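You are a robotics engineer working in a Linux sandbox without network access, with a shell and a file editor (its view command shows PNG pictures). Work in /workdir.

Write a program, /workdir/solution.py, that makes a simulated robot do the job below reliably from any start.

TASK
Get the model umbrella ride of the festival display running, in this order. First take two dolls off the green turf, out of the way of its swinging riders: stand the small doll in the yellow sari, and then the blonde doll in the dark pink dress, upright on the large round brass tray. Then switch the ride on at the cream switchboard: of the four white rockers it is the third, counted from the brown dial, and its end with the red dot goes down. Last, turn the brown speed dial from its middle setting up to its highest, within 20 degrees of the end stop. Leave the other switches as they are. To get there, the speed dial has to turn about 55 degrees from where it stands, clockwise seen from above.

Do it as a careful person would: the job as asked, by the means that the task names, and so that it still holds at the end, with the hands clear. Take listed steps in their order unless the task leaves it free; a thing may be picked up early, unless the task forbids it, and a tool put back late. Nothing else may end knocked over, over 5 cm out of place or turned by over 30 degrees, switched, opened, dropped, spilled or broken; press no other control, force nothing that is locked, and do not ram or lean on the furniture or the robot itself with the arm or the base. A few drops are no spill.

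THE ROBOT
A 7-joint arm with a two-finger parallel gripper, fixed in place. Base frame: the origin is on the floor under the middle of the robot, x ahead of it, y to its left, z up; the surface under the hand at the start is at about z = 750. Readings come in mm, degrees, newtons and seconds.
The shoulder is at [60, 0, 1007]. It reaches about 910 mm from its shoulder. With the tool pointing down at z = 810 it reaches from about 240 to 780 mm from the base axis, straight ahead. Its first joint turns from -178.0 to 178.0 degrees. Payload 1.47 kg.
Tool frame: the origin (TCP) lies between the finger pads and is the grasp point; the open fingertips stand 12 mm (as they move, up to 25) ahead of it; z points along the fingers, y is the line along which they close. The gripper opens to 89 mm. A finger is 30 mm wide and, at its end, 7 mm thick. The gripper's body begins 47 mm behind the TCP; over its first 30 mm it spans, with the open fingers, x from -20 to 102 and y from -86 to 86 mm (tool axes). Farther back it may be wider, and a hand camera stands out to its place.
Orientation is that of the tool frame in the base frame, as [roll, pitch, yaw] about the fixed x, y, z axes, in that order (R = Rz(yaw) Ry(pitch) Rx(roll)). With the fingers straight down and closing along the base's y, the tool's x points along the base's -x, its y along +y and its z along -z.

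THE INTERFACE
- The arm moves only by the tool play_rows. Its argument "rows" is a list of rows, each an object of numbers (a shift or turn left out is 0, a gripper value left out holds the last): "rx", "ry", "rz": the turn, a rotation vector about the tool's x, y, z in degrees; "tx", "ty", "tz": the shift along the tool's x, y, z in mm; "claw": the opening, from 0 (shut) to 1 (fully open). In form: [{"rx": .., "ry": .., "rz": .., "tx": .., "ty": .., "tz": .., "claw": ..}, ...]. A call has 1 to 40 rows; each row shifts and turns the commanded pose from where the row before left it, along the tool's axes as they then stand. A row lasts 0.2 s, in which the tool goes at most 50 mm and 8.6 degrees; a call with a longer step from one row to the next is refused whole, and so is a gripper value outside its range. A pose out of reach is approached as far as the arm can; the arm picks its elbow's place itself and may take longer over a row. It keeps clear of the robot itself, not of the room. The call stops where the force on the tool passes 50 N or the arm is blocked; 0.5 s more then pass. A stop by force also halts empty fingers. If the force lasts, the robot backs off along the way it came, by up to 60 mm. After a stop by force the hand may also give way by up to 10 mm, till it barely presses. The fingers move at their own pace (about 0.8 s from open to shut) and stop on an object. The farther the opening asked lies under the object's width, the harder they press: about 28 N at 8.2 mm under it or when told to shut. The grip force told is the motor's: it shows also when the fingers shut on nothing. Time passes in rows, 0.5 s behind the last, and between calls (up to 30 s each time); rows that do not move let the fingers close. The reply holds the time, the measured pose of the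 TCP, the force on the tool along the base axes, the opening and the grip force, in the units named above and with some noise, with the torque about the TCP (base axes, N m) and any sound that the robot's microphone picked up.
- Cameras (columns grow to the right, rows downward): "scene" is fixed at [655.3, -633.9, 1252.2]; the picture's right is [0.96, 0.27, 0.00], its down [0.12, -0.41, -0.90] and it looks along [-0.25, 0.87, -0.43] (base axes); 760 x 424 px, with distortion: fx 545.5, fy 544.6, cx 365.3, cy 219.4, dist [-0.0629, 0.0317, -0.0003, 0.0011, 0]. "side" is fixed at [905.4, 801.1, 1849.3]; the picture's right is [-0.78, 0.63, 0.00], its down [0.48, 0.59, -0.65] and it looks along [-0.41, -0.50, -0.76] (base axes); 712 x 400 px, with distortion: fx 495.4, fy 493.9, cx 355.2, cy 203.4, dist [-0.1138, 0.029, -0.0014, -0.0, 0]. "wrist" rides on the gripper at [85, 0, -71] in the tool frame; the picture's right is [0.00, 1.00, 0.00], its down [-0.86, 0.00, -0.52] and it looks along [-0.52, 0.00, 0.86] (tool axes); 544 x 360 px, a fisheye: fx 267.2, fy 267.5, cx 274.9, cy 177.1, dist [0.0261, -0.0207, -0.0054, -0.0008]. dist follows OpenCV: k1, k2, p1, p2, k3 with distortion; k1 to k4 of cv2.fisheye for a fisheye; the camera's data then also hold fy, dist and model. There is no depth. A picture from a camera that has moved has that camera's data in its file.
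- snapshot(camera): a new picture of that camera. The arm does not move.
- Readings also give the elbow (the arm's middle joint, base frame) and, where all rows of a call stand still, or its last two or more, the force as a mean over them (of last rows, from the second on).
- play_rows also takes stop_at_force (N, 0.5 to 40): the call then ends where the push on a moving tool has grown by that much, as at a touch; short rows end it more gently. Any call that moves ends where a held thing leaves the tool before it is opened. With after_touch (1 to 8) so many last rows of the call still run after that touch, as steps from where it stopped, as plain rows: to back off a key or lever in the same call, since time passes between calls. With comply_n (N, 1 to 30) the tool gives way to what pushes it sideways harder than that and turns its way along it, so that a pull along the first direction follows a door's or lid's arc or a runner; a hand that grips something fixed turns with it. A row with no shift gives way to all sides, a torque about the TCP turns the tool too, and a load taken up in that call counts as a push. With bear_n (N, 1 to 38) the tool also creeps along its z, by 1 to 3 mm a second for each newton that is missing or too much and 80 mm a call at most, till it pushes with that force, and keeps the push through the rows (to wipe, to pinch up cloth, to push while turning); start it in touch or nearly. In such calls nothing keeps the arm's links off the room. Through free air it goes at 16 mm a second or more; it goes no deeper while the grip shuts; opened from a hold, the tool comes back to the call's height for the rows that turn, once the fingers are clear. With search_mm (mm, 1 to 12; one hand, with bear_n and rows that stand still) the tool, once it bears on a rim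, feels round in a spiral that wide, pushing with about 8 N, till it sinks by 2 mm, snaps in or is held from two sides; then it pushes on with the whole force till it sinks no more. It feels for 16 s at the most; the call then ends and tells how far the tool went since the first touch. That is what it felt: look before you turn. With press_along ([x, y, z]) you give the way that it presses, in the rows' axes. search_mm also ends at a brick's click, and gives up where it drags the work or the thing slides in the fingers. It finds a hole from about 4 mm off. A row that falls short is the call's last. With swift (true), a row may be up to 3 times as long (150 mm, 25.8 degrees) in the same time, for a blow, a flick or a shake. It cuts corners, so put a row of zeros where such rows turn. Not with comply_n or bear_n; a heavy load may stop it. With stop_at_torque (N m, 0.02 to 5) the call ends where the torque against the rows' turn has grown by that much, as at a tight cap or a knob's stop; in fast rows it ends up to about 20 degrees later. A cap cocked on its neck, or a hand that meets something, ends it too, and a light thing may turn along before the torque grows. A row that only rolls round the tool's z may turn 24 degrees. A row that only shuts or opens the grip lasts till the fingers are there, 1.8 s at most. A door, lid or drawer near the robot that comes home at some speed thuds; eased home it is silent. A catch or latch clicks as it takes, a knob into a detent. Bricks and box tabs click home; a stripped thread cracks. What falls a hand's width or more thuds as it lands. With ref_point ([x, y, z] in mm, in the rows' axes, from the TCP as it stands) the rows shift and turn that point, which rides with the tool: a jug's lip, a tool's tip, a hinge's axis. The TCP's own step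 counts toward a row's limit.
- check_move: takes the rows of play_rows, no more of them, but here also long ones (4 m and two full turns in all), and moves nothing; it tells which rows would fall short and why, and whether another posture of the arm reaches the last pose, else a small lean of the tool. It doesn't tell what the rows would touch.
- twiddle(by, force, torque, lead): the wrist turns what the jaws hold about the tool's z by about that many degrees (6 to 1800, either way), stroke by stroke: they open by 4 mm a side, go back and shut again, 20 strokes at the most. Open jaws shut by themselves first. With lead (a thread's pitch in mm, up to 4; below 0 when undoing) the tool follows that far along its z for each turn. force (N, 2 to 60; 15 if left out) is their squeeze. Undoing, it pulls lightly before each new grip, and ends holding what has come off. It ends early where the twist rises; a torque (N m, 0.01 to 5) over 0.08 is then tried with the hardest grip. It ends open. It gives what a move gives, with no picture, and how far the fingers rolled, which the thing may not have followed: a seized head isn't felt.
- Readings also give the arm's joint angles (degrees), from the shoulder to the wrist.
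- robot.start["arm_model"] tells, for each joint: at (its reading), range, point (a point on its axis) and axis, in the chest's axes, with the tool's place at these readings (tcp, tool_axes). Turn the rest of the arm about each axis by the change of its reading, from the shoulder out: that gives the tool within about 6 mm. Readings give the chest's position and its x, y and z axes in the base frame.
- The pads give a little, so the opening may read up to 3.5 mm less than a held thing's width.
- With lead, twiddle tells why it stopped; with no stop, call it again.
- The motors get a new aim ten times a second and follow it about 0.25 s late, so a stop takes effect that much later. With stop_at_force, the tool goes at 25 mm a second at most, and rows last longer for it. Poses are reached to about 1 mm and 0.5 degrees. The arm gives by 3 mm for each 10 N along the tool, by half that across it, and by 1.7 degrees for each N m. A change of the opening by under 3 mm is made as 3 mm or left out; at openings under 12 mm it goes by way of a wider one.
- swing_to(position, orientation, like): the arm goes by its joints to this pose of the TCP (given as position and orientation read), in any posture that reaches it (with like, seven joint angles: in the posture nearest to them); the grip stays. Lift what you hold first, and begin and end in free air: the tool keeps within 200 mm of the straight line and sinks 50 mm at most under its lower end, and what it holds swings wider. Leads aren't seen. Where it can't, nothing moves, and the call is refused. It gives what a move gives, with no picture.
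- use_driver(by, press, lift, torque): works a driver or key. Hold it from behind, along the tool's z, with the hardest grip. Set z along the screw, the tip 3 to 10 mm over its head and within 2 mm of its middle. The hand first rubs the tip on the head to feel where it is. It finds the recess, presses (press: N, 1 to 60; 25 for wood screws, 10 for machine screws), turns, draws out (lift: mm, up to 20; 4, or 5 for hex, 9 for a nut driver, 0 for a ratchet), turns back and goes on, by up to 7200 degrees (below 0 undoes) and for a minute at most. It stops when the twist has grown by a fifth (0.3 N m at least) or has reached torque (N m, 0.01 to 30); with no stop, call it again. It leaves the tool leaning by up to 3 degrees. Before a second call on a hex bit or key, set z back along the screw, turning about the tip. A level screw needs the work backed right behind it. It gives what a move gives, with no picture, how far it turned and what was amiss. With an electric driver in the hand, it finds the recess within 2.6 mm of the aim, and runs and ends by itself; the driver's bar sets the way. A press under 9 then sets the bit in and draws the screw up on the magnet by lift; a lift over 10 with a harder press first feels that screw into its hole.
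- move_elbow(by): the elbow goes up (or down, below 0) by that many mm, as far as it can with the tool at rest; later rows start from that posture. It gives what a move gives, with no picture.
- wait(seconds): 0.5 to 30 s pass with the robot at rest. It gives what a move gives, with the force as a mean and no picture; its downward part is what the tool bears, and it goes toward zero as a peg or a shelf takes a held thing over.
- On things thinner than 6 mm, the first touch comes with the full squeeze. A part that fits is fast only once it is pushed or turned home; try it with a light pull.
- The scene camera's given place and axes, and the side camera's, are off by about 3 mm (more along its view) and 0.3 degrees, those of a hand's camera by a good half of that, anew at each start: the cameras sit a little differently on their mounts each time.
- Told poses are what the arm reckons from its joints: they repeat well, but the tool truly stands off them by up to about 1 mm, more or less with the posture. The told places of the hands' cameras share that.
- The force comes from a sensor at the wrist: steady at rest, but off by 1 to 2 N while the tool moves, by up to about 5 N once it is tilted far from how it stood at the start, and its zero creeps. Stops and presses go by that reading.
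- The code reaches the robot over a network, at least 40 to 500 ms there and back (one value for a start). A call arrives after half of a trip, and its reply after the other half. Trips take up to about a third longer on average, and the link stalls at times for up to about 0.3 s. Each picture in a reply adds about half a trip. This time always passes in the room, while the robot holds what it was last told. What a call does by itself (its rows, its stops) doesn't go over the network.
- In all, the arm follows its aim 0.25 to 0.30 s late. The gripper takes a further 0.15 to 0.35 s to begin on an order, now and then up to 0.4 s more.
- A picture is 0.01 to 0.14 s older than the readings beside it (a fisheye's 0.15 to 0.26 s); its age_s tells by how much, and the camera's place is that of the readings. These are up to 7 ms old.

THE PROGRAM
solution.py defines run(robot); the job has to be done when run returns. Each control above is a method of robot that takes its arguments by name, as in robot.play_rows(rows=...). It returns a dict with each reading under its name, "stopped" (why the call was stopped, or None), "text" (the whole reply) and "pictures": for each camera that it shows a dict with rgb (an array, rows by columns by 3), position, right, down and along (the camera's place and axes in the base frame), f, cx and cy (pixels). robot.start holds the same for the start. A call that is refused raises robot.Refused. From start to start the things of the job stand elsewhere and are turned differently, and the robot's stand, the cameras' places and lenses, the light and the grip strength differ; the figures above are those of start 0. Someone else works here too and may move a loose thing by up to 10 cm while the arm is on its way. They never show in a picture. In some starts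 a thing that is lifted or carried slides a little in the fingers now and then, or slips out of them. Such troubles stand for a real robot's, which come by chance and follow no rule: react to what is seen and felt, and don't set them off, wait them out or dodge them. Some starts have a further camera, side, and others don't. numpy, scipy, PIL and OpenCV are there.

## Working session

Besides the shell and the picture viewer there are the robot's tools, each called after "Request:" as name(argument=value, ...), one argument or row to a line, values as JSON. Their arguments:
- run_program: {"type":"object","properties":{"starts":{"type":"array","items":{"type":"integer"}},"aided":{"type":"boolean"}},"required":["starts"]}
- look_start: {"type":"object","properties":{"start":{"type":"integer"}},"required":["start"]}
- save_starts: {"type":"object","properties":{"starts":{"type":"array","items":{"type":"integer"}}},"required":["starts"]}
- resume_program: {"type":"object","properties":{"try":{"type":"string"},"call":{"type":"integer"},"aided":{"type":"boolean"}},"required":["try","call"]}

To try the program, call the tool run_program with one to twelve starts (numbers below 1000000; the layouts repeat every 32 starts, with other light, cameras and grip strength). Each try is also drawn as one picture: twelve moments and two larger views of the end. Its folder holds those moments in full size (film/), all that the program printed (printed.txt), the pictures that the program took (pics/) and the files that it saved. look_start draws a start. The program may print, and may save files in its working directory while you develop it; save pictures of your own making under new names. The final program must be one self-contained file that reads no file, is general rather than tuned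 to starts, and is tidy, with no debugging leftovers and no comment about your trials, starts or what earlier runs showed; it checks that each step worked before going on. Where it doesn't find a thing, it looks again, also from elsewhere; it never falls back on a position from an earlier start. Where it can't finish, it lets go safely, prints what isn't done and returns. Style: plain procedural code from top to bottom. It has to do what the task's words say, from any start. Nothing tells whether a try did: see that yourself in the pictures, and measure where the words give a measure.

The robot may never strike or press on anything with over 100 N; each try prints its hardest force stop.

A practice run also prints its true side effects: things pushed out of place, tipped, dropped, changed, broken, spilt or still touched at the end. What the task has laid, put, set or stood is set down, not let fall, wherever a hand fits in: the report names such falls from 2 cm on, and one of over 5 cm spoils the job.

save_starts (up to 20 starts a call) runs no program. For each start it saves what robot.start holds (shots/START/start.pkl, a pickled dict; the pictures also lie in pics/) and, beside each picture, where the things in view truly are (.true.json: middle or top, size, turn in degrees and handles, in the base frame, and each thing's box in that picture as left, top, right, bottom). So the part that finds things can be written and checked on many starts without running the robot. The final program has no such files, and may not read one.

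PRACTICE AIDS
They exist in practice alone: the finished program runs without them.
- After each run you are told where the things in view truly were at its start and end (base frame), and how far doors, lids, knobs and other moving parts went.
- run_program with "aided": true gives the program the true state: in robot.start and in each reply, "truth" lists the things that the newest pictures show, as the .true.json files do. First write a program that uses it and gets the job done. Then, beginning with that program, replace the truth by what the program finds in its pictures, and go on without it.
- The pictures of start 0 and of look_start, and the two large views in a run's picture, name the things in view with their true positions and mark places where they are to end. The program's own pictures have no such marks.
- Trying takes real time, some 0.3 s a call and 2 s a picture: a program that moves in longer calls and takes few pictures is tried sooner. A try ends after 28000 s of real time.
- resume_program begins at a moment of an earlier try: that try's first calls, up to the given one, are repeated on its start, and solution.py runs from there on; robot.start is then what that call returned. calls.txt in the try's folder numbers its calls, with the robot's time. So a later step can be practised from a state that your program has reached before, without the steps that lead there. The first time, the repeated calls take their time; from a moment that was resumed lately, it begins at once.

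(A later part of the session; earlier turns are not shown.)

View /workdir/dev/g.png

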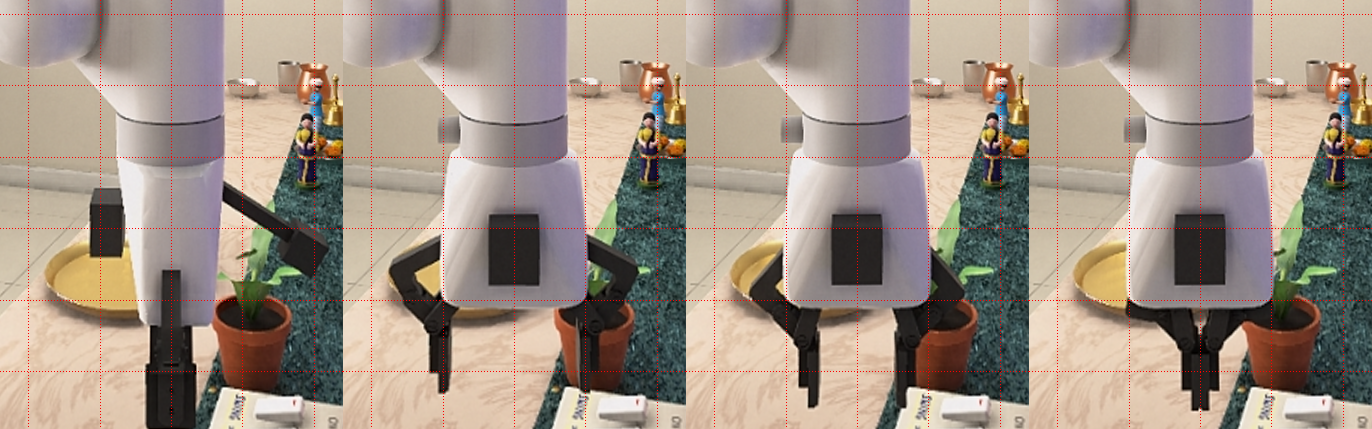

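View /workdir/dev/s.png

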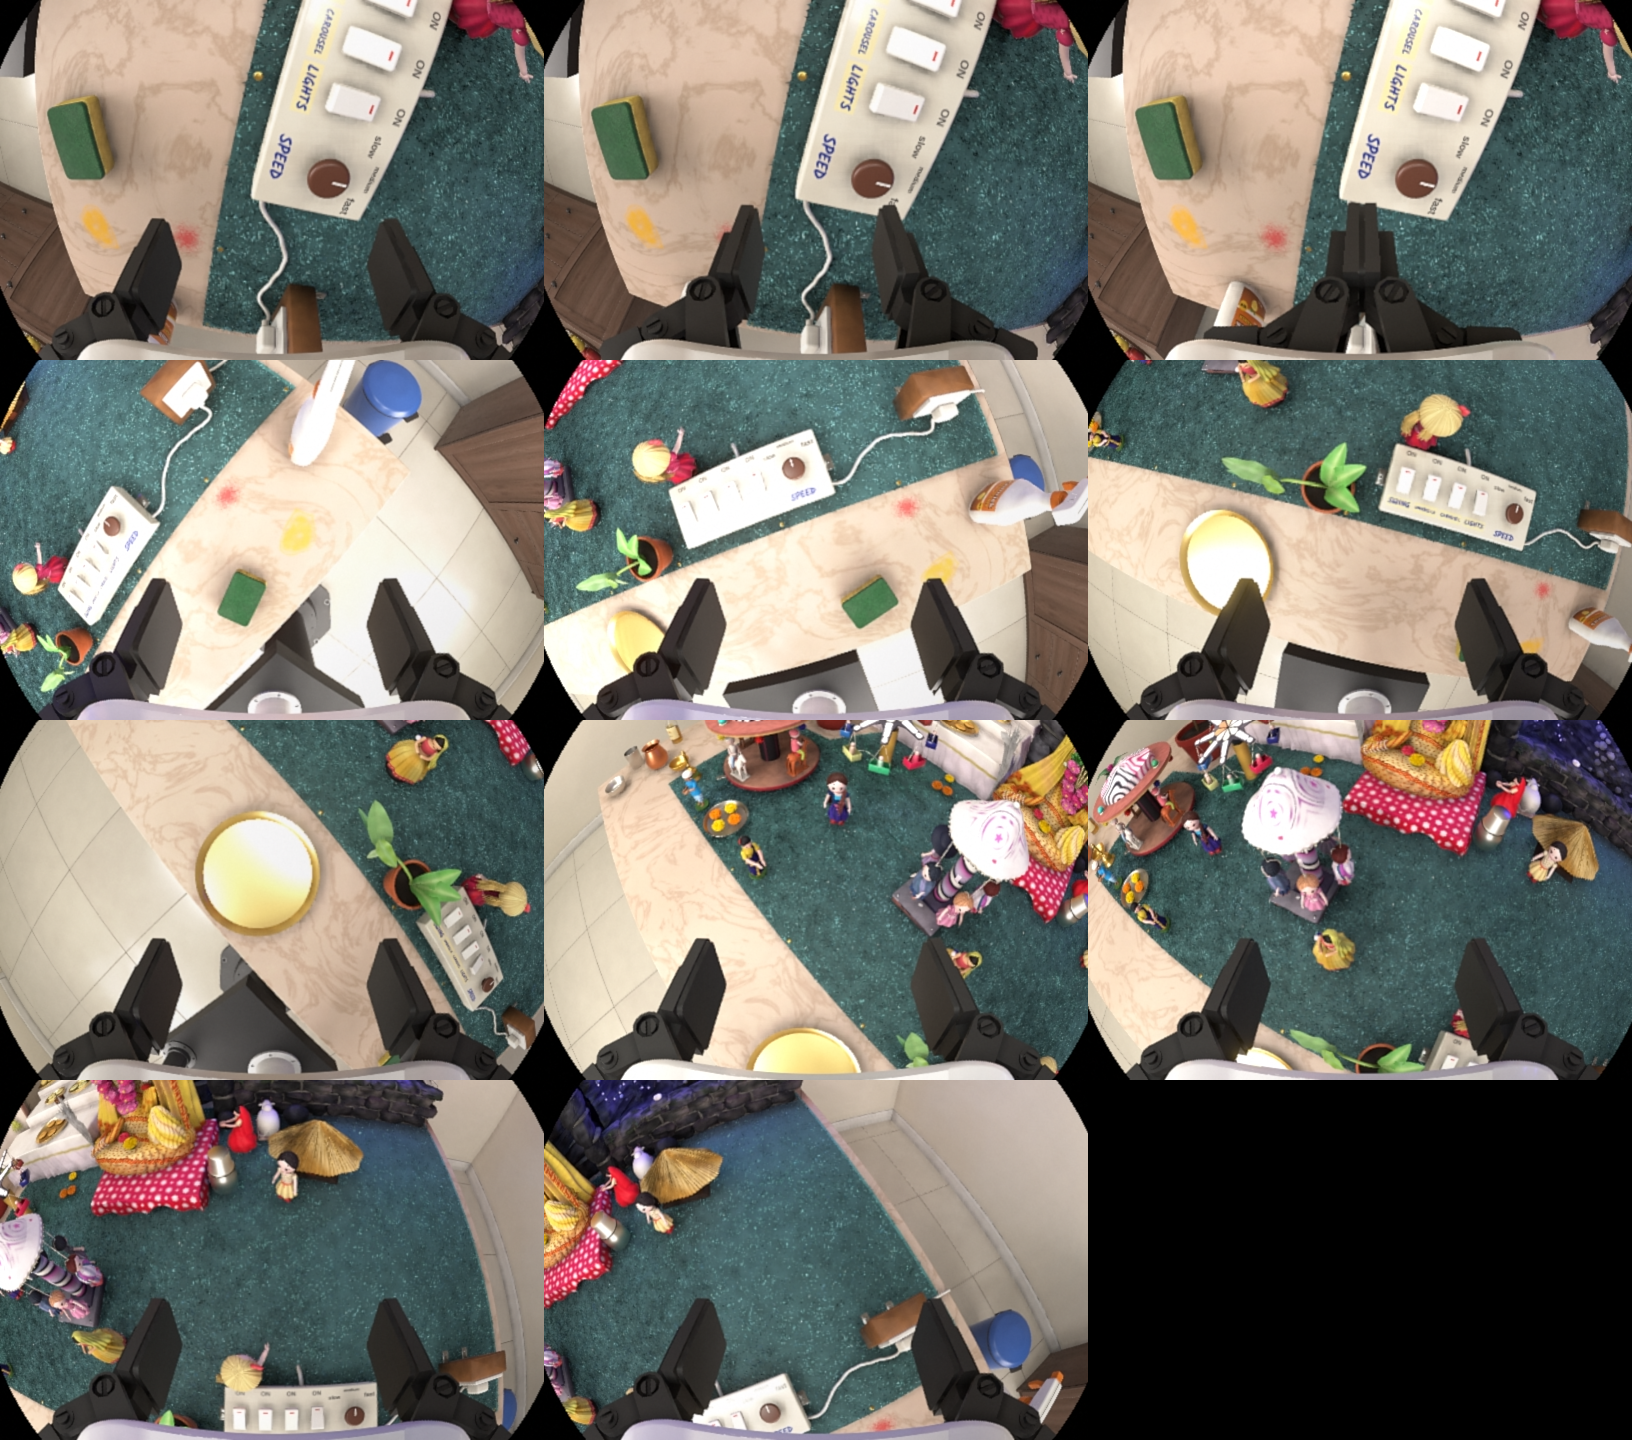

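```bash
cd /workdir/dev; mkdir -p src; cat > src/a_head.py <<'E'
"""Clear two dolls onto the brass tray, switch the umbrella ride on and turn it up.

Lengths are in mm and angles in degrees, in the robot's base frame.
"""
from types import SimpleNamespace

import cv2
import numpy as np
from scipy import ndimage, optimize
from scipy.spatial.transform import Rotation

TABLE_Z = 750.0
TURF_Z = 756.0
TRAVEL_Z = 1180.0
FULL_OPENING = 89.0
UP = np.array([0.0, 0.0, 1.0])


class Trouble(Exception):
    """A step could not be done or did not work."""


E
cat > src/b_arm.py <<'E'
# ---------------------------------------------------------------- geometry

def heading(angle):
    """Level unit vector at this azimuth."""
    return np.array([np.cos(np.radians(angle)), np.sin(np.radians(angle)), 0.0])


def bearing(vector):
    return np.degrees(np.arctan2(vector[1], vector[0]))


def wrap(angle):
    return (angle + 180.0) % 360.0 - 180.0


def about(axis, angle):
    return Rotation.from_rotvec(np.asarray(axis) * np.radians(angle)).as_matrix()


def tool_axes(azimuth, tilt):
    """Fingers leaning from straight down toward the azimuth, closing level, camera on top."""
    out, t = heading(azimuth), np.radians(tilt)
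    z = out * np.sin(t) - UP * np.cos(t)
    x = out * np.cos(t) + UP * np.sin(t)
    return np.column_stack([x, np.cross(z, x), z])


def interpolate(poses, step, turn):
    """Poses along the straight pieces between poses, at most step mm and turn degrees apart."""
    path = []
    for (p0, r0), (p1, r1) in zip(poses, poses[1:]):
        twist = Rotation.from_matrix(r0.T @ r1).as_rotvec()
        count = max(np.linalg.norm(p1 - p0) / step, np.degrees(np.linalg.norm(twist)) / turn)
        count = max(int(np.ceil(count)), 1)
        shares = np.arange(1, count + 1) / count
        turns = Rotation.from_rotvec(np.outer(shares, twist)).as_matrix()
        path += [(p0 + s * (p1 - p0), r0 @ m) for s, m in zip(shares, turns)]
    return path


# ---------------------------------------------------------------- arm model

def forward(ctx, joints):
    """Joint points, joint axes, TCP and tool axes for an array of postures."""
    model = ctx.robot.start["arm_model"]
    angles = np.radians(joints - np.array(model["at"]))
    turn = np.broadcast_to(ctx.chest_axes, (len(joints), 3, 3))
    shift = np.broadcast_to(ctx.chest, (len(joints), 3))
    points, axes = [], []
    for k, (point, axis) in enumerate(zip(np.array(model["point"]), np.array(model["axis"]))):
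        points.append(turn @ point + shift)
        axes.append(turn @ axis)
        turn = turn @ Rotation.from_rotvec(np.outer(angles[:, k], axis)).as_matrix()
        shift = points[-1] - turn @ point
    tcp = turn @ np.array(model["tcp"]) + shift
    return np.stack(points, 1), np.stack(axes, 1), tcp, turn @ np.array(model["tool_axes"]).T


def inverse(ctx, joints, places, axes, rounds):
    """Postures near joints that reach the poses, and how far (mm) each falls short."""
    low, high = np.array(ctx.robot.start["arm_model"]["range"]).T
    lever = 200.0
    for k in range(rounds + 1):
        points, hinges, tcp, turn = forward(ctx, joints)
        twist = Rotation.from_matrix(axes @ turn.transpose(0, 2, 1)).as_rotvec()
        miss = np.hstack([places - tcp, lever * twist])
        if k == rounds:
            break
        jac = np.concatenate([np.cross(hinges, tcp[:, None] - points), lever * hinges], 2)
        gram = jac.transpose(0, 2, 1) @ jac + 100.0 * np.eye(6)
        change = np.degrees(jac @ np.linalg.solve(gram, miss[..., None]))[..., 0]
        change /= np.maximum(np.abs(change).max(1, keepdims=True) / 15.0, 1.0)
        joints = np.clip(joints + change, low + 4, high - 4)
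    return joints, np.linalg.norm(miss, axis=1)


def easy_postures(ctx, places, axes):
    """Elbow-up postures for the poses, and how far each falls short."""
    wrists = places - 250.0 * axes[:, :, 2] - ctx.shoulder
    seeds = np.tile([0.0, 0.0, 0.0, 100.0, 0.0, 60.0, 0.0], (len(places), 1))
    seeds[:, 0] = bearing(wrists.T)
    seeds[:, 6] = wrap(seeds[:, 0] - bearing(axes[:, :, 1].T) - 90.0)
    return inverse(ctx, seeds, places, axes, 30)


def trace(ctx, joints, paths):
    """Follow each path from its posture: the postures on the way and the worst shortfall."""
    postures, short = [joints], np.zeros(len(paths))
    for k in range(max(map(len, paths))):
        poses = [path[min(k, len(path) - 1)] for path in paths]
        joints, miss = inverse(ctx, joints, np.array([p for p, _ in poses]),
                               np.array([r for _, r in poses]), 4)
        postures.append(joints)
        short = np.maximum(short, miss)
    return np.stack(postures, 1), short


# ---------------------------------------------------------------- moving

def note(ctx, reply):
    """Keep the readings of a reply."""
    ctx.place = np.array(reply["position"], float)
    ctx.axes = Rotation.from_euler("xyz", reply["orientation"], degrees=True).as_matrix()
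    ctx.joints = np.array(reply["joint angles"], float)
    ctx.opening = reply["gripper_width"]
    ctx.force = np.array(reply["wrist_force"], float)
    ctx.torque = np.array(reply["torque"], float)
    ctx.reply = reply
    return reply


def rows_through(start, path):
    rows = []
    for (p0, r0), (p1, r1) in zip([start] + path, path):
        twist = Rotation.from_matrix(r0.T @ r1).as_rotvec(degrees=True)
        values = np.concatenate([r0.T @ (p1 - p0), twist])
        rows.append(dict(zip(("tx", "ty", "tz", "rx", "ry", "rz"), values.round(3).tolist())))
    return rows


def can_move(ctx, poses):
    """Whether the robot itself says that it can go through the poses from here."""
    start = (ctx.place, ctx.axes)
    rows = rows_through(start, interpolate([start] + poses, 150.0, 25.0))
    reply = ctx.robot.check_move(rows=rows[:40])
    return "row" not in str(reply.get("would fall short", ""))


def move(ctx, poses, step=40.0, turn=7.0, **options):
    """Go straight through the poses; returns why the robot stopped early, or None."""
    start = (ctx.place, ctx.axes)
    rows = rows_through(start, interpolate([start] + poses, step, turn))
    for k in range(0, len(rows), 40):
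        if note(ctx, ctx.robot.play_rows(rows=rows[k:k + 40], **options))["stopped"]:
            return ctx.reply["stopped"]
    return None


def go(ctx, poses, step=40.0, turn=7.0):
    """A move through free air that has to arrive."""
    stopped = move(ctx, poses, step, turn)
    if stopped or np.linalg.norm(ctx.place - poses[-1][0]) > 8.0:
        raise Trouble(f"the arm did not get to {poses[-1][0].round()} ({stopped})")


def swing(ctx, place, axes, posture=None):
    """Go by the joints to a pose high above the table."""
    if posture is None:
        posture = easy_postures(ctx, place[None], axes[None])[0][0]
    angles = Rotation.from_matrix(axes).as_euler("xyz", degrees=True)
    try:
        note(ctx, ctx.robot.swing_to(position=place.tolist(), orientation=angles.tolist(),
                                     like=posture.tolist()))
    except ctx.robot.Refused as refusal:
        raise Trouble(f"no way to {place.round()} ({refusal})")
    if ctx.reply["stopped"]:
        raise Trouble(f"stopped on the way to {place.round()} ({ctx.reply['stopped']})")


def grip(ctx, opening):
    claw = float(np.clip(opening / FULL_OPENING, 0.0, 1.0))
    note(ctx, ctx.robot.play_rows(rows=[{"claw": claw}, {}]))


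def rest(ctx, seconds=0.5):
    return note(ctx, ctx.robot.wait(seconds=seconds))


def connect(robot):
    ctx = SimpleNamespace(robot=robot)
    ctx.chest = np.array(robot.start["chest position"], float)
    ctx.chest_axes = np.array(robot.start["chest axes"], float).T
    ctx.shoulder = ctx.chest + ctx.chest_axes @ robot.start["arm_model"]["point"][1]
    note(ctx, robot.start)
    return ctx


E
cat > e3.py <<'E'
import pickle
LOG=[]
def snap(ctx,tag,cams=('wrist',)):
    for c in cams:
        r=ctx.robot.snapshot(camera=c)
        LOG.append(dict(tag=tag,cam=c,pic=r['pictures'][c],truth=r.get('truth'),place=ctx.place,axes=ctx.axes,opening=ctx.opening))
    return r
def run(robot):
    ctx=connect(robot)
    try:
        go(ctx,[(np.array([*ctx.place[:2],TRAVEL_Z]),ctx.axes)])
        for az,r,z,tilt in [(-45,430,1180,38),(-15,430,1180,38),(15,430,1180,38),(45,430,1180,38),(50,620,1200,55),(25,620,1200,55),(0,620,1200,55),(-25,620,1200,55)]:
            p=ctx.shoulder+r*heading(az); p[2]=z
            swing(ctx,p,tool_axes(az,tilt)); rest(ctx)
            snap(ctx,'survey')
    finally:
        pickle.dump(LOG,open('log.pkl','wb'))
E
cat src/a_head.py src/b_arm.py e3.py > ../solution.py
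cat > fake.py <<'E'
import pickle
from types import SimpleNamespace
def fake(i): return SimpleNamespace(start=pickle.load(open(f'/workdir/shots/{i}/start.pkl','rb')))
E
python3 - <<'E'
import sys,time; sys.path.insert(0,'..')
from solution import *
from fake import fake
np.set_printoptions(precision=1,suppress=True,linewidth=150)
ctx=connect(fake(0))
print(forward(ctx,np.array([[47.0, -5.6, 2.9, 112.3, 1.0, 18.4, -0.6],[-2.5, 2.8, -12.3, 118.3, 0.7, 59.0, -120.0]]))[2], ctx.shoulder+620*heading(50))
for P in [(917,-96,900),(656,614,908),(800,305,908),(298,103,900),(300,0,900)]:
  print(P)
  for tilt in (0,20,30,40,50,60,70,80):
    rad=bearing(np.array(P)-ctx.shoulder); offs=np.arange(-120,121,10)
    q,m=easy_postures(ctx,np.tile(P,(len(offs),1)).astype(float),np.array([tool_axes(rad+o,tilt) for o in offs]))
    print('  ',tilt,''.join('#' if x<1 else '.' for x in m), q[12], q[21])
E
```

```text
[[ 458.3  474.6 1199.8]
 [ 520.2 -120.   940.2]] [ 458.4  474.9 1007.1]
(917, -96, 900)
   0 ......................... [-6.4 74.9 -0.  13.1  0.  81.9 -0. ] [ -6.4  74.9  -0.   13.1   0.   81.9 -90. ]
   20 ......................... [-6.4 75.  -0.  18.7  0.  62.1 -0. ] [-13.1  76.1  12.1  12.9   5.4  82.3 -92.9]
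   30 ......................... [-6.4 67.8 -0.1 35.7  0.1 43.8 -0. ] [-16.3  77.4  18.1  12.7   8.1  82.7 -94.3]
   40 ...........###........... [-6.4 71.5  0.  32.9 -0.  35.6 -0. ] [-19.2  79.2  23.8  12.4  10.9  83.3 -95.7]
   50 .........#######......... [-6.4 63.3  0.  54.5 -0.  12.2 -0. ] [-21.9  81.4  29.4  12.1  13.9  84.  -96.9]
   60 ........#########........ [-6.4 63.5  0.  61.5 -0.  -5.  -0. ] [-24.1  84.   34.6  11.7  16.9  84.8 -98. ]
   70 ........#########........ [ -6.4  67.5   0.   61.9  -0.  -19.4  -0. ] [-26.   86.7  39.3  11.4  20.4  85.7 -99.1]
   80 ........#########........ [ -6.4  74.7   0.   56.1  -0.  -30.9  -0. ] [ -27.8   87.9   39.1   12.7   27.4   87.8 -101. ]
(656, 614, 908)
   0 ......................... [45.9 74.4 -0.  12.9  0.  82.8 -0. ] [ 45.9  74.4  -0.   12.9   0.   82.8 -90. ]
   20 ......................... [45.9 74.3 -0.  18.4  0.  63.4 -0. ] [ 39.   75.6  12.4  12.7   5.4  83.1 -92.8]
   30 ......................... [45.9 76.6 -0.  17.3  0.  54.8 -0. ] [ 35.8  77.   18.4  12.5   8.1  83.5 -94.1]
   40 ..........#####.......... [45.9 66.   0.  41.7 -0.  32.3 -0. ] [ 32.9  78.9  24.3  12.2  10.8  84.  -95.3]
   50 .........#######......... [45.8 60.3  0.  58.6 -0.  11.  -0. ] [ 30.2  81.1  30.   11.9  13.7  84.7 -96.5]
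   60 ........#########........ [45.8 60.8  0.  65.2 -0.  -6.  -0. ] [ 28.   83.7  35.4  11.5  16.8  85.4 -97.6]
   70 ........#########........ [ 45.8  64.7   0.   65.9  -0.  -20.6  -0. ] [ 26.   86.3  39.5  11.4  20.8  86.4 -98.7]
   80 ........#########........ [ 45.8  71.5   0.   60.9  -0.  -32.5  -0. ] [  24.3   87.6   39.3   12.7   27.8   88.5 -100.6]
(800, 305, 908)
   0 ......................... [22.4 73.4 -0.  13.9  0.  86.6 -0. ] [ 22.4  73.4  -0.   13.9   0.   86.6 -90. ]
   20 ......................... [22.4 69.5 -0.  24.8  0.  65.1 -0. ] [ 15.   74.7  12.8  13.6   6.1  87.  -93. ]
   30 ........#########........ [22.4 52.7  0.  59.7 -0.  37.6 -0. ] [ 11.5  76.4  19.   13.3   9.2  87.5 -94.4]
   40 .......###########....... [22.4 47.8  0.  74.3 -0.  17.8 -0. ] [  8.4  78.5  24.8  12.9  12.5  88.2 -95.8]
   50 .......###########....... [22.4 47.   0.  82.9 -0.   0.1 -0. ] [  5.7  81.1  30.2  12.5  16.   89.  -97. ]
   60 ......#############...... [ 22.4  49.1   0.   87.1  -0.  -16.2  -0. ] [  3.4  83.7  34.4  12.5  20.4  90.  -98.4]
   70 ......#############...... [ 22.4  53.6   0.   87.4  -0.  -31.1  -0. ] [   1.2   85.5   36.    14.    26.8   91.2 -100.3]
   80 ......#############...... [ 22.4  60.1   0.   83.9  -0.  -44.   -0. ] [  -0.5   87.8   38.6   15.3   32.2   92.2 -101.9]
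(298, 103, 900)
   0 ######################### [ 23.4 -39.7  -0.  162.3  -0.   57.4  -0. ] [ 23.4 -39.7  -0.  162.3  -0.   57.4 -90. ]
   20 ##########.....########## [ 23.4 -63.6  -0.  177.   -0.   44.4  -0. ] [  10.2  -35.3   -2.   160.4   20.7   61.9 -115.8]
   30 ########.........######## [ 23.4 -91.5  -0.  177.   -0.   51.5  -0. ] [   3.7  -30.2   -2.7  158.2   28.8   66.9 -127. ]
   40 ########.........######## [  23.4 -112.    -0.1  177.    -0.    64.8   -0. ] [  -2.4  -23.5   -3.2  155.6   34.9   73.  -136.6]
   50 #######...........####### [  23.3 -112.    -0.1  177.     0.    64.3   -0.1] [  -7.8  -15.7   -3.3  152.6   39.2   79.5 -144.6]
   60 ########.........######## [  22.9 -112.    -0.3  177.     0.1   63.4   -0.3] [ -12.3   -7.1   -3.2  149.4   42.2   86.2 -151.2]
   70 ########.........######## [  22.4 -112.    -0.8  177.     0.    60.6   -0.5] [ -15.7    1.8   -3.1  146.    44.2   92.8 -156.8]
   80 ########.........######## [  21.4 -112.    -1.8  177.    -0.1   52.2   -1. ] [ -18.3   10.8   -2.8  142.6   45.5   99.2 -161.4]
(300, 0, 900)
   0 ######################### [  0.  -45.3  -0.  165.2  -0.   60.1  -0. ] [ -0.  -45.3  -0.  165.2  -0.   60.1 -90. ]
   20 #########.......######### [ -0.  -74.1  -0.  177.   -0.   52.2  -0. ] [ -14.7  -40.4   -2.   163.3   19.9   64.3 -116. ]
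   30 #######...........####### [  -0.  -112.    -0.1  177.    -0.    70.2   -0. ] [ -21.6  -34.7   -2.8  161.1   27.6   69.  -127.3]
   40 #######...........####### [  -0.1 -112.    -0.1  177.    -0.    70.8   -0.1] [ -27.9  -27.4   -3.3  158.4   33.4   74.7 -137.1]
   50 #######...........####### [  -0.2 -112.    -0.1  177.     0.    71.8   -0.1] [ -33.3  -19.    -3.5  155.4   37.6   80.8 -145.3]
   60 #######...........####### [  -0.6 -112.    -0.4  177.     0.    72.9   -0.3] [ -37.9   -9.9   -3.4  152.1   40.3   87.1 -152.2]
   70 ########.........######## [  -1.1 -112.    -0.8  177.     0.    71.2   -0.5] [ -41.2   -0.5   -3.3  148.7   42.1   93.3 -157.8]
   80 ########.........######## [-171.  -107.9  -95.8  177.   -49.2  174.  -144.7] [ -43.7    8.9   -3.   145.1   43.3   99.3 -162.6]
```

```bash
cd /workdir/dev; cat > src/d_plan.py <<'E'
# ---------------------------------------------------------------- planning

def hand_balls(opening):
    """Balls (x, y, z, radius) in the tool frame that cover the hand and wrist."""
    half = opening / 2
    tip = 25.0 - 13.0 * (opening / FULL_OPENING) ** 2
    balls = [(90, 0, -78, 25), (60, 0, -110, 14), (-45, 0, -107, 28), (0, 0, -160, 45),
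             (0, 0, -205, 50), (0, 0, -247, 50)]
    for side in (-1, 1):
        balls += [(x, side * (half + 5), z, 9) for x in (-8, 8) for z in (tip - 7, tip - 25)]
        balls += [(0, side * (half + 10), -35, 16), (0, side * (0.6 * half + 43), -68, 17),
                  (0, side * 22, -78, 36), (0, side * 15, -115, 40)]
    return np.array(balls, float)


def free_space(heights, balls=()):
    """Distance to the nearest obstacle on the voxel grid: a height map and extra balls."""
    taken = GRID_Z <= heights[..., None]
    room = ndimage.distance_transform_edt(~taken, sampling=CELL) - CELL / 2
    return SimpleNamespace(room=room, balls=np.reshape(balls, (-1, 4)))


def clearance(space, centres, radii):
    """Gap between each ball and the obstacles."""
    index = (centres.reshape(-1, 3) - [GRID_X[0], GRID_Y[0], GRID_Z[0]]) / CELL
    gap = ndimage.map_coordinates(space.room, index.T, order=1, mode="nearest")
    gap = gap.reshape(centres.shape[:-1]) + np.maximum(centres[..., 2] - GRID_Z[-1], 0)
    for *centre, radius in space.balls:
        gap = np.minimum(gap, np.linalg.norm(centres - centre, axis=-1) - radius)
    return gap - radii


def arm_clearance(ctx, space, postures, opening, load=None):
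    """Least gap of forearm, hand and load (balls in the tool frame) in each posture."""
    points, _, tcp, axes = forward(ctx, postures.reshape(-1, 7))
    balls = hand_balls(opening) if load is None else np.vstack([hand_balls(opening), load])
    hand = tcp[:, None] + balls[:, :3] @ axes.transpose(0, 2, 1)
    shares = np.linspace(0, 1, 6)[:, None]
    forearm = points[:, 3:4] * (1 - shares) + points[:, 5:6] * shares
    centres = np.concatenate([hand, forearm], 1)
    radii = np.concatenate([balls[:, 3], np.full(len(shares), 62.0)])
    gap = clearance(space, centres, radii)
    from_column = np.linalg.norm(centres[..., :2] - ctx.shoulder[:2], axis=-1) - radii - 75.0
    above_column = centres[..., 2] - radii - ctx.shoulder[2] - 60.0
    gap = np.minimum(gap, np.maximum(from_column, above_column))
    return gap.min(1).reshape(postures.shape[:-1])


def crowding(gap):
    """Cost of a gap: nothing when wide, steep when narrow."""
    return (np.maximum(45.0 - gap, 0) / 12.0) ** 2


def strain(ctx, postures):
    """Cost of a stretched or folded elbow and of joints near their ends."""
    low, high = np.array(ctx.robot.start["arm_model"]["range"]).T
    to_end = np.minimum(postures - low, high - postures).min(-1)
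    return (np.maximum(22.0 - to_end, 0) / 8.0) ** 2 \
        + (np.maximum(60.0 - postures[..., 3], 0) / 12.0) ** 2


def rank_routes(ctx, space, routes, opening, load=None, least=4.0):
    """Cost of each route (a list of poses) from the present pose; inf if it is not possible."""
    paths = [interpolate([(ctx.place, ctx.axes)] + route, 25.0, 5.0) for route in routes]
    postures, short = trace(ctx, np.tile(ctx.joints, (len(paths), 1)), paths)
    gaps = arm_clearance(ctx, space, postures, opening, load)
    steps = np.abs(np.diff(postures, axis=1)).max(-1)
    cost = crowding(gaps.min(1)) + 0.05 * (crowding(gaps[:, 1:]) * (steps > 0.05)).sum(1) \
        + strain(ctx, postures[:, 1:]).max(1) + steps.sum(1) / 100.0 + (steps.max(1) / 15.0) ** 2
    clear = gaps.min(1) >= np.minimum(least, gaps[:, 0] - 1.0)
    return np.where(clear & (short < 3.0), cost, np.inf)


def best_route(ctx, routes, costs):
    """The cheapest route that the robot says it can follow, or None."""
    for k in np.argsort(costs)[:12]:
        if np.isfinite(costs[k]) and can_move(ctx, routes[k]):
            return routes[k]
    return None


def via_routes(start, goal, heights):
    """Ways from start to goal: up to a height, across (straight or round a bend), down."""
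    (p0, r0), (p1, r1) = start, goal
    across = np.cross(UP, p1 - p0)
    across /= max(np.linalg.norm(across), 1.0)
    first = bearing(r0[:, 1])
    turn = wrap(bearing(r1[:, 1]) - first)
    routes = []
    for z in heights:
        a, b = np.array([*p0[:2], max(z, p0[2])]), np.array([*p1[:2], max(z, p1[2])])
        for bend in (0.0, -70.0, 70.0, -150.0, 150.0):
            for swung in (turn, turn - 360.0 * np.sign(turn))[:1 + (abs(turn) > 120.0)]:
                half = about(UP, swung / 2) @ r0
                other = about(UP, -swung / 2) @ r1
                middle = interpolate([(a, half), (b, other)], np.inf, np.inf)[0][1]
                middle = Rotation.from_matrix([half, middle]).mean().as_matrix()
                routes.append([(a, r0), ((a + b) / 2 + bend * across, middle), (b, r1), goal])
    return routes


def travel(ctx, space, place, axes):
    """Bring the empty hand to a pose, straight if that is clear, else from above."""
    goal = (place, axes)
    routes = [[goal]] + via_routes((ctx.place, ctx.axes), goal, (1000.0, 1090.0, TRAVEL_Z))
    costs = rank_routes(ctx, space, routes, ctx.opening, least=10.0)
    route = best_route(ctx, routes, costs)
    if route is None:
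        raise Trouble(f"no clear way to {place.round()}")
    go(ctx, route)


E
python3 - <<'E'
import re
s=open('src/a_head.py').read()
s=s.replace('UP = np.array([0.0, 0.0, 1.0])\n','''UP = np.array([0.0, 0.0, 1.0])

CELL = 10.0
GRID_X = np.arange(100.0, 1151.0, CELL)
GRID_Y = np.arange(-850.0, 1001.0, CELL)
GRID_Z = np.arange(750.0, 1251.0, CELL)
''')
open('src/a_head.py','w').write(s)
s=open('src/d_plan.py').read()
s=s.replace('''                half = about(UP, swung / 2) @ r0
                other = about(UP, -swung / 2) @ r1
                middle = interpolate([(a, half), (b, other)], np.inf, np.inf)[0][1]
                middle = Rotation.from_matrix([half, middle]).mean().as_matrix()
''','''                halves = [about(UP, swung / 2) @ r0, about(UP, -swung / 2) @ r1]
                middle = Rotation.from_matrix(halves).mean().as_matrix()
''').replace('''    first = bearing(r0[:, 1])
    turn = wrap(bearing(r1[:, 1]) - first)
''','''    turn = wrap(bearing(r1[:, 1]) - bearing(r0[:, 1]))
''')
open('src/d_plan.py','w').write(s)
E
cat > e4.py <<'E'
import pickle
LOG=[]; T={}
DOLLS={'sari':dict(name='yellow sari doll',head=np.array([9,1.5,152.]),width=26,back=8,balls=np.array([(0,0,45,43),(5,0,90,32),(2,0,120,27),(9,1.5,152,16)],float)),
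       'blonde':dict(name='blonde doll',head=np.array([-8,1.5,143.]),width=60,back=2,balls=np.array([(0,0,22,22),(0,0,50,33),(0,0,95,26),(-8,1.5,143,32),(28,14,120,13),(28,14,85,13),(-32,-18,98,9),(-42,-40,88,9)],float))}
def snap(ctx,tag,cams=('wrist',)):
    for c in cams:
        r=ctx.robot.snapshot(camera=c)
        for t in r.get('truth',[]): T[t['name']]=t
        LOG.append(dict(tag=tag,cam=c,pic=r['pictures'][c],truth=r.get('truth'),place=ctx.place,axes=ctx.axes,opening=ctx.opening))
    return r
def tr(ctx,kind,tag):
    t=[t for t in ctx.reply['truth'] if t['name']==DOLLS[kind]['name']]
    t=t[0] if t else {}
    print(f"  {tag:8s} t={ctx.reply['clock']} tcp={ctx.place.round()} w={ctx.opening} g={ctx.reply['grasp_force']} F={ctx.force} | {t.get('centre')} yaw {t.get('yaw')} tilt {t.get('tilt')} z {t.get('foot_top_z')}", [l for l in ctx.reply['text'].split('\n') if 'sound' in l or 'heard' in l], ctx.reply['stopped'] or '')
def pose_of(kind):
    t=T[DOLLS[kind]['name']]; return np.array([*t['centre'][:2],t['foot_top_z'][0]]),about(UP,t['yaw'])
def balls_of(kind):
    p,R=pose_of(kind); b=DOLLS[kind]['balls']; return np.c_[p+b[:,:3]@R.T,b[:,3]]
def world(other):
    X,Y=np.meshgrid(GRID_X,GRID_Y,indexing='ij'); H=np.full(X.shape,700.)
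    s=np.array(T['umbrella switch']['centre']); ride=s[:2]+[238,451]
    def cyl(c,r,z): H[np.hypot(X-c[0],Y-c[1])<r]=np.maximum(z,H[np.hypot(X-c[0],Y-c[1])<r])
    cyl(ride,92,1030); cyl(ride,50,1090); cyl(ride+[-271,318],45,895); cyl(ride+[-25,327],45,920); cyl(ride+[-30,650],150,1050)
    H[X>s[0]+440]=1100
    H[(abs(X-s[0])<55)&(abs(Y-s[1]+55)<155)]=815
    if 'small potted plant' in T:
        p=T['small potted plant']['centre']; H[(abs(X-p[0])<55)&(abs(Y-p[1])<115)]=895
    return free_space(H,balls_of(other))
def transfer(ctx,kind,other):
    D=DOLLS[kind]; space=world(other)
    p,R=pose_of(kind); head=p+R@D['head']
    rad=bearing(head-ctx.shoulder)
    C=[(rad+o,t) for o in range(-90,91,10) for t in range(20,71,10)]
    A=np.array([tool_axes(*c) for c in C]); P=head-D['back']*A[:,:,2]
    q,m=easy_postures(ctx,P,A); q2,m2=inverse(ctx,q,P-80*A[:,:,2],A,8)
    gap=np.minimum(arm_clearance(ctx,space,q,89),arm_clearance(ctx,space,q2,89))
    cost=crowding(gap)+strain(ctx,q)+np.array([(wrap(a-rad)/60)**2+((t-30)/25)**2 for a,t in C])
    rel=np.array([(a+90-bearing(R[:,0]))%180 for a,t in C])
    if kind=='blonde': cost+=3*np.cos(np.radians(rel-20))**2
    cost[(m>1)|(m2>1)|(gap<4)]=np.inf
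    k=np.argmin(cost); print(kind,'az',round(C[k][0]-rad),'tilt',C[k][1],'rel',rel[k].round(),'gap',gap[k].round(),'cost',cost[k].round(1))
    A=A[k]
    full=world(other); full.balls=np.vstack([full.balls,balls_of(kind)])
    travel(ctx,full,P[k]-130*A[:,2]+30*UP,A); rest(ctx); snap(ctx,kind+'_far'); tr(ctx,kind,'far')
    p,R=pose_of(kind); head=p+R@D['head']
    go(ctx,[(head-75*A[:,2],A)]); rest(ctx); snap(ctx,kind+'_near'); tr(ctx,kind,'near')
    p,R=pose_of(kind); head=p+R@D['head']
    go(ctx,[(head-75*A[:,2],A),(head-D['back']*A[:,2],A)],15); rest(ctx); tr(ctx,kind,'at'); snap(ctx,kind+'_at')
    grip(ctx,D['width']+14); 
    note(ctx,ctx.robot.play_rows(rows=[{'claw':c/89} for c in np.linspace(D['width']+14,0,8)]+[{}]*2)); tr(ctx,kind,'shut'); snap(ctx,kind+'_shut')
    load=balls_of(kind); load[:,:3]=(load[:,:3]-ctx.place)@ctx.axes
    drop=ctx.place[2]-TURF_Z; foot=(np.array([*p[:2],TURF_Z])-ctx.place)@ctx.axes
    go(ctx,[(ctx.place+25*UP,ctx.axes)],8); rest(ctx); tr(ctx,kind,'lifted'); snap(ctx,kind+'_lifted')
    tray=np.array([*T['large brass tray']['centre'][:2],757.])
    if kind=='sari': slots=[tray+45*heading(90)]
    else:
        away=bearing(tray-pose_of('sari')[0]); slots=[tray+52*heading(away+o) for o in (-20,0,20)]
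    G=[]
    for s in slots:
        for turn in range(-180,180,15):
            a=about(UP,turn)@ctx.axes; G.append((s-a@foot,a,turn))
    q,m=easy_postures(ctx,np.array([g[0] for g in G]),np.array([g[1] for g in G]))
    gap=np.minimum(arm_clearance(ctx,space,q,D['width'],load),arm_clearance(ctx,space,q,D['width']+30))
    cost=crowding(gap)+strain(ctx,q)+np.abs(q-ctx.joints).max(1)/100; cost[(m>1)|(gap<4)]=np.inf
    routes=[]; extra=[]
    for k in np.argsort(cost)[:5]:
        for r in via_routes((ctx.place,ctx.axes),(G[k][0]+35*UP,G[k][1]),TURF_Z+drop+np.array([40,100,190])):
            routes.append(r); extra.append(cost[k]+(r[1][0][2]-TURF_Z-drop)/100)
    costs=rank_routes(ctx,space,routes,D['width'],load)+extra
    route=best_route(ctx,routes,costs)
    print('  route',np.sort(costs)[:3].round(1),[r[0].round().tolist() for r in route],[round(bearing(r[1][:,1])) for r in route])
    for r in route:
        go(ctx,[r],22,5); tr(ctx,kind,'carry')
    rest(ctx); snap(ctx,kind+'_hover',('wrist','scene'))
    move(ctx,[(ctx.place-50*UP,ctx.axes)],2.5,stop_at_force=3); tr(ctx,kind,'touch'); rest(ctx); tr(ctx,kind,'touch')
    note(ctx,ctx.robot.play_rows(rows=[{'claw':min(c/89,1)} for c in np.linspace(ctx.opening,ctx.opening+30,8)]+[{}]*2)); tr(ctx,kind,'open')
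    go(ctx,[(ctx.place-90*ctx.axes[:,2],ctx.axes)],15); grip(ctx,89); snap(ctx,kind+'_done'); tr(ctx,kind,'done')
    go(ctx,[(ctx.place+90*UP,ctx.axes)]); rest(ctx); snap(ctx,kind+'_check')
def controls(ctx):
    space=world('sari'); space.balls=np.vstack([space.balls,balls_of('blonde')])
    sw=np.array(T['umbrella switch']['pivot']); dial=np.array(T['speed dial']['pivot'])
    def st(tag):
        t={t['name']:t.get('now') for t in ctx.reply['truth']}
        print(f"  {tag:8s} t={ctx.reply['clock']} tcp={ctx.place.round(1)} az={bearing(ctx.axes[:,0]):.1f} w={ctx.opening} F={ctx.force} T={ctx.torque}",t.get('umbrella switch'),t.get('speed dial'),{k:v for k,v in ctx.reply.items() if 'sound' in k or 'heard' in k}, ctx.reply['stopped'] or '')
    A=tool_axes(0,15)
    travel(ctx,space,(sw+dial)/2+[-30,0,150],A); rest(ctx); snap(ctx,'board')
    A=tool_axes(0,0)
    travel(ctx,space,sw+[0,0,110],A); grip(ctx,0); snap(ctx,'board_near')
    A=tool_axes(90,0) 
    travel(ctx,space,sw+[13,0,25+25],A); rest(ctx); st('over')
    move(ctx,[(ctx.place-30*UP,A)],1.5,stop_at_force=2); st('touch')
    for k in range(8):
        move(ctx,[(ctx.place-1.5*UP,A)],1.5); st('push')
        if abs(ctx.force[2])>20: break
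    go(ctx,[(ctx.place+60*UP,A)]); grip(ctx,60)
    travel(ctx,space,sw+[0,0,110],tool_axes(0,0)); rest(ctx); snap(ctx,'switched')
    A=tool_axes(30,0)
    travel(ctx,space,dial+[0,0,90],A); rest(ctx); snap(ctx,'dial_near')
    go(ctx,[(dial+[0,0,28],A)],12); st('at')
    grip(ctx,0); st('shut')
    for k in range(7):
        note(ctx,ctx.robot.play_rows(rows=[{'rz':2.0}]*4)); st('turn')
    grip(ctx,60); go(ctx,[(dial+[0,0,110],ctx.axes)],15); rest(ctx); snap(ctx,'turned')
    travel(ctx,space,np.array([450,dial[1]+150,1150]),tool_axes(20,55)); rest(ctx,3); snap(ctx,'end'); rest(ctx); snap(ctx,'end',('wrist','scene'))
def run(robot):
    ctx=connect(robot)
    for t in robot.start['truth']: T[t['name']]=t
    try:
        go(ctx,[(np.array([*ctx.place[:2],TRAVEL_Z]),ctx.axes)])
        for az,r,z,tilt in [(-45,430,1180,38),(-15,430,1180,38),(15,430,1180,38),(45,430,1180,38),(-25,620,1200,55),(0,620,1200,55),(25,620,1200,55),(50,620,1200,55)]:
            p=ctx.shoulder+r*heading(az); p[2]=z
            swing(ctx,p,tool_axes(az,tilt)); rest(ctx)
            snap(ctx,'survey')
        transfer(ctx,'sari','blonde'); transfer(ctx,'blonde','sari'); controls(ctx)
    finally:
        pickle.dump(LOG,open('log.pkl','wb'))
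E
cat src/a_head.py src/b_arm.py src/d_plan.py e4.py > ../solution.py
```

```text
(no output)
```

Request:
run_program(
  starts=[0],
  aided=true,
)

```text
start 0: the program crashed; ended at 138 s after 99 calls; force stops 0; side effects: none; picture: runs/006_start0/film.png
truly, at the start (base frame, mm): yellow sari doll middle [690.0, 356.0, 841.0], turned -89.0 degrees; large brass tray middle [329.0, 372.0, 760.0], turned -178.0 degrees; blonde doll middle [664.0, 60.0, 842.0], turned 87.0 degrees; umbrella switch middle [574.0, 18.0, 802.0], turned to -0.0 degrees (shut 0.0, open 24.0); speed dial middle [575.0, -143.0, 813.0], turned to 60.0 degrees (shut 0.0, open 120.0); small potted plant middle [541.0, 236.0, 825.0], turned -90.0 degrees; swing switch middle [574.0, 65.0, 802.0], turned to -0.0 degrees (shut 0.0, open 24.0); carousel switch middle [574.0, -29.0, 802.0], turned to -0.0 degrees (shut 0.0, open 24.0); lights switch middle [576.0, -76.0, 802.0], turned to 24.0 degrees (shut 0.0, open 24.0); blonde doll's left arm middle [668.0, 82.0, 841.0], turned to 6.0 degrees (shut 0.0, open 130.0); blonde doll's right arm middle [680.0, 26.0, 851.0], turned to 62.0 degrees (shut 0.0, open 130.0); sponge middle [300.0, -190.0, 766.0]
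truly, at the end (base frame, mm): yellow sari doll middle [334.0, 407.0, 839.0], turned -58.0 degrees; large brass tray middle [329.0, 372.0, 760.0], turned -178.0 degrees; blonde doll middle [322.0, 321.0, 840.0], turned 85.0 degrees; umbrella switch middle [574.0, 18.0, 802.0], turned to -0.0 degrees (shut 0.0, open 24.0); speed dial middle [575.0, -143.0, 813.0], turned to 60.0 degrees (shut 0.0, open 120.0); carousel switch middle [574.0, -29.0, 802.0], turned to -0.0 degrees (shut 0.0, open 24.0); swing switch middle [574.0, 65.0, 802.0], turned to -0.0 degrees (shut 0.0, open 24.0); lights switch middle [576.0, -76.0, 802.0], turned to 24.0 degrees (shut 0.0, open 24.0); small potted plant middle [541.0, 236.0, 825.0], turned -90.0 degrees; blonde doll's right arm middle [337.0, 288.0, 849.0], turned to 61.9 degrees (shut 0.0, open 130.0); ride switchboard cord middle [569.0, -324.0, 765.0]; sponge middle [300.0, -190.0, 766.0]; blonde doll's left arm middle [327.0, 343.0, 839.0], turned to 6.0 degrees (shut 0.0, open 130.0); ride switchboard plug middle [596.0, -420.0, 835.0], turned -90.0 degrees
truly, parts that move: umbrella switch turns from 0 (shut) to 24 (open) degrees: -0 at the start, -0 to -0 on the way, -0 at the end; speed dial turns from 0 (shut) to 120 (open) degrees: 60 at the start, 60 to 60 on the way, 60 at the end; swing switch turns from 0 (shut) to 24 (open) degrees: -0 at the start, -0 to -0 on the way, -0 at the end; carousel switch turns from 0 (shut) to 24 (open) degrees: -0 at the start, -0 to -0 on the way, -0 at the end; lights switch turns from 0 (shut) to 24 (open) degrees: 24 at the start, 24 to 24 on the way, 24 at the end; blonde doll's left arm turns from 0 (shut) to 130 (open) degrees: 6 at the start, 6 to 6 on the way, 6 at the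 end; blonde doll's right arm turns from 0 (shut) to 130 (open) degrees: 62 at the start, 61.9 to 62 on the way, 61.9 at the end; spray bottle trigger turns from 0 (shut) to 20 (open) degrees: -0 at the start, -0 to -0 on the way, -0 at the end
=[661.  53. 901.] w=88.8 g=0.1 F=[-0.6 -0.1 -1.1] | [664.0, 60.0, 842.0] yaw 87.0 tilt 0 z [756.0, 928.0] [] 
  shut     t=97.1 tcp=[661.  53. 901.] w=58.4 g=27.3 F=[-1.1 -0.5 -0.8] | [663.0, 59.0, 842.0] yaw 87.0 tilt 1 z [756.0, 929.0] [] 
  lifted   t=100.0 tcp=[662.  53. 925.] w=58.4 g=27.6 F=[-0.8  0.1 -1.8] | [663.0, 59.0, 866.0] yaw 87.0 tilt 1 z [780.0, 953.0] [] 
  route [20.4 20.5 20.6] [[662.0, 53.0, 1091.0], [533.0, 239.0, 1091.0], [319.0, 313.0, 1091.0], [319.0, 313.0, 937.0]] [-145, -145, -145, -145]
  carry    t=103.0 tcp=[ 661.   54. 1091.] w=58.4 g=26.9 F=[-0.5  0.4 -1.7] | [663.0, 60.0, 1032.0] yaw 87.0 tilt 1 z [945.0, 1118.0] [] 
  carry    t=105.9 tcp=[ 532.  240. 1091.] w=58.4 g=27.1 F=[-0.5  0.2 -1.9] | [534.0, 246.0, 1033.0] yaw 87.0 tilt 1 z [946.0, 1119.0] [] 
  carry    t=108.8 tcp=[ 318.  313. 1091.] w=58.4 g=27.1 F=[-0.4  0.  -1.7] | [321.0, 320.0, 1032.0] yaw 87.0 tilt 1 z [946.0, 1119.0] [] 
  carry    t=110.9 tcp=[318. 314. 937.] w=58.4 g=27.0 F=[-0.9  0.  -1.5] | [321.0, 321.0, 878.0] yaw 87.0 tilt 1 z [791.0, 965.0] [] 
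  touch    t=116.7 tcp=[319. 313. 899.] w=58.4 g=27.4 F=[-1.  -0.3  0.2] | [321.0, 321.0, 840.0] yaw 87.0 tilt 1 z [754.0, 927.0] [] stopped in row 17: the force on the tool changed by as much as was asked; the commanded pose now lies on the row's line, as far along as the tool got
  touch    t=117.9 tcp=[319. 313. 899.] w=58.4 g=27.0 F=[-1.  -0.1 -0.9] | [321.0, 321.0, 840.0] yaw 87.0 tilt 1 z [754.0, 927.0] [] 
  open     t=121.6 tcp=[319. 313. 899.] w=88.0 g=0.0 F=[-0.6 -0.1 -0.8] | [322.0, 321.0, 840.0] yaw 85.0 tilt 0 z [754.0, 926.0] [] 
  done     t=124.6 tcp=[294. 349. 977.] w=88.0 g=0.1 F=[-0.7 -0.1 -1. ] | [322.0, 321.0, 840.0] yaw 85.0 tilt 0 z [754.0, 926.0] [] 
Traceback (most recent call last):
  File "solution.py", line 427, in run
    transfer(ctx,'sari','blonde'); transfer(ctx,'blonde','sari'); controls(ctx)
                                                                  ~~~~~~~~^^^^^
  File "solution.py", line 403, in controls
    travel(ctx,space,sw+[13,0,25+25],A); rest(ctx); st('over')
    ~~~~~~^^^^^^^^^^^^^^^^^^^^^^^^^^^^^
  File "solution.py", line 310, in travel
    raise Trouble(f"no clear way to {place.round()}")
<run_path>.Trouble: no clear way to [588.  18. 850.]
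```

```bash
cd /workdir; head -18 runs/006_start0/printed.txt | cut -c1-170; cd dev; python3 - <<'E'
s=open('e4.py').read()
s=s.replace("travel(ctx,space,sw+[13,0,25+25],A); rest(ctx)","travel(ctx,space,sw+[13,0,100],A); go(ctx,[(sw+[13,0,50],A)]); rest(ctx)")
s=s.replace("        pickle.dump(LOG,open('log.pkl','wb'))","        pickle.dump(LOG,open('log.pkl','wb')); open('log.txt','w').write('\\n'.join(OUT))")
s=s.replace("LOG=[]; T={}","LOG=[]; T={}; OUT=[]\ndef say(*a): OUT.append(' '.join(map(str,a)))").replace("print(","say(")
s=s.replace("ctx.reply['stopped'] or ''","(ctx.reply['stopped'] or '')[:60]")
open('e4.py','w').write(s)
E
cat src/a_head.py src/b_arm.py src/d_plan.py e4.py > ../solution.py
```

```text
sari az 0 tilt 40 rel 28.0 gap 43.0 cost 0.2
  far      t=35.4 tcp=[ 613.  306. 1044.] w=88.8 g=0.0 F=[-0.2  0.4 -0.8] | [690.0, 356.0, 841.0] yaw -89.0 tilt 0 z [756.0, 926.0] [] 
  near     t=38.2 tcp=[650. 324. 966.] w=88.8 g=0.1 F=[ 0.   0.4 -0.7] | [690.0, 356.0, 841.0] yaw -89.0 tilt 0 z [756.0, 926.0] [] 
  at       t=41.5 tcp=[687. 344. 914.] w=88.8 g=0.0 F=[-0.1  0.4 -1.1] | [690.0, 356.0, 841.0] yaw -89.0 tilt 0 z [756.0, 926.0] [] 
  shut     t=47.6 tcp=[688. 344. 914.] w=20.0 g=24.4 F=[ 0.   0.5 -0.9] | [693.0, 350.0, 842.0] yaw -93.0 tilt 3 z [755.0, 929.0] [] 
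  lifted   t=50.6 tcp=[688. 345. 939.] w=20.0 g=24.3 F=[-0.3  0.3 -1.8] | [693.0, 351.0, 867.0] yaw -93.0 tilt 3 z [779.0, 954.0] [] 
  route [4.1 4.5 4.5] [[688.0, 345.0, 954.0], [536.0, 523.0, 954.0], [333.0, 406.0, 954.0], [333.0, 406.0, 950.0]] [-61, -46, -31, -31]
  carry    t=52.1 tcp=[686. 344. 954.] w=20.0 g=24.1 F=[-0.4  0.5 -2. ] | [692.0, 351.0, 881.0] yaw -93.0 tilt 3 z [794.0, 968.0] [] 
  carry    t=56.0 tcp=[538. 523. 954.] w=20.0 g=24.0 F=[ 0.2  0.6 -1.6] | [541.0, 530.0, 882.0] yaw -79.0 tilt 3 z [795.0, 969.0] [] 
  carry    t=59.7 tcp=[333. 406. 954.] w=20.0 g=24.0 F=[ 0.5  0.2 -1.1] | [334.0, 414.0, 881.0] yaw -63.0 tilt 3 z [794.0, 968.0] [] 
  carry    t=60.6 tcp=[332. 405. 950.] w=20.0 g=24.2 F=[ 0.3  0.1 -1.5] | [333.0, 414.0, 877.0] yaw -64.0 tilt 3 z [790.0, 964.0] [] 
  touch    t=66.7 tcp=[333. 406. 911.] w=20.0 g=24.2 F=[-0.7 -0.5  3.7] | [333.0, 414.0, 839.0] yaw -63.0 tilt 3 z [751.0, 926.0] [] stopped in row 18: the force on the t
  touch    t=68.0 tcp=[332. 405. 911.] w=20.0 g=23.5 F=[-0.1 -0.5  2.1] | [333.0, 413.0, 839.0] yaw -63.0 tilt 3 z [751.0, 927.0] [] 
  open     t=72.6 tcp=[334. 407. 912.] w=49.6 g=0.0 F=[ 0.2  0.  -0.6] | [334.0, 407.0, 839.0] yaw -58.0 tilt 0 z [754.0, 924.0] [] 
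  done     t=76.5 tcp=[302. 356. 980.] w=88.8 g=0.1 F=[ 0.3  0.3 -0.5] | [334.0, 407.0, 839.0] yaw -58.0 tilt 0 z [754.0, 924.0] [] 
blonde az -60 tilt 30 rel 128.0 gap 50.0 cost 1.3
  far      t=85.8 tcp=[ 625.  107. 1044.] w=88.8 g=0.1 F=[-1.1 -0.2 -0.9] | [664.0, 60.0, 842.0] yaw 87.0 tilt 0 z [756.0, 928.0] [] 
  near     t=88.7 tcp=[640.  83. 964.] w=88.8 g=0.0 F=[-0.7 -0.3 -0.8] | [664.0, 60.0, 842.0] yaw 87.0 tilt 0 z [756.0, 928.0] [] 
```

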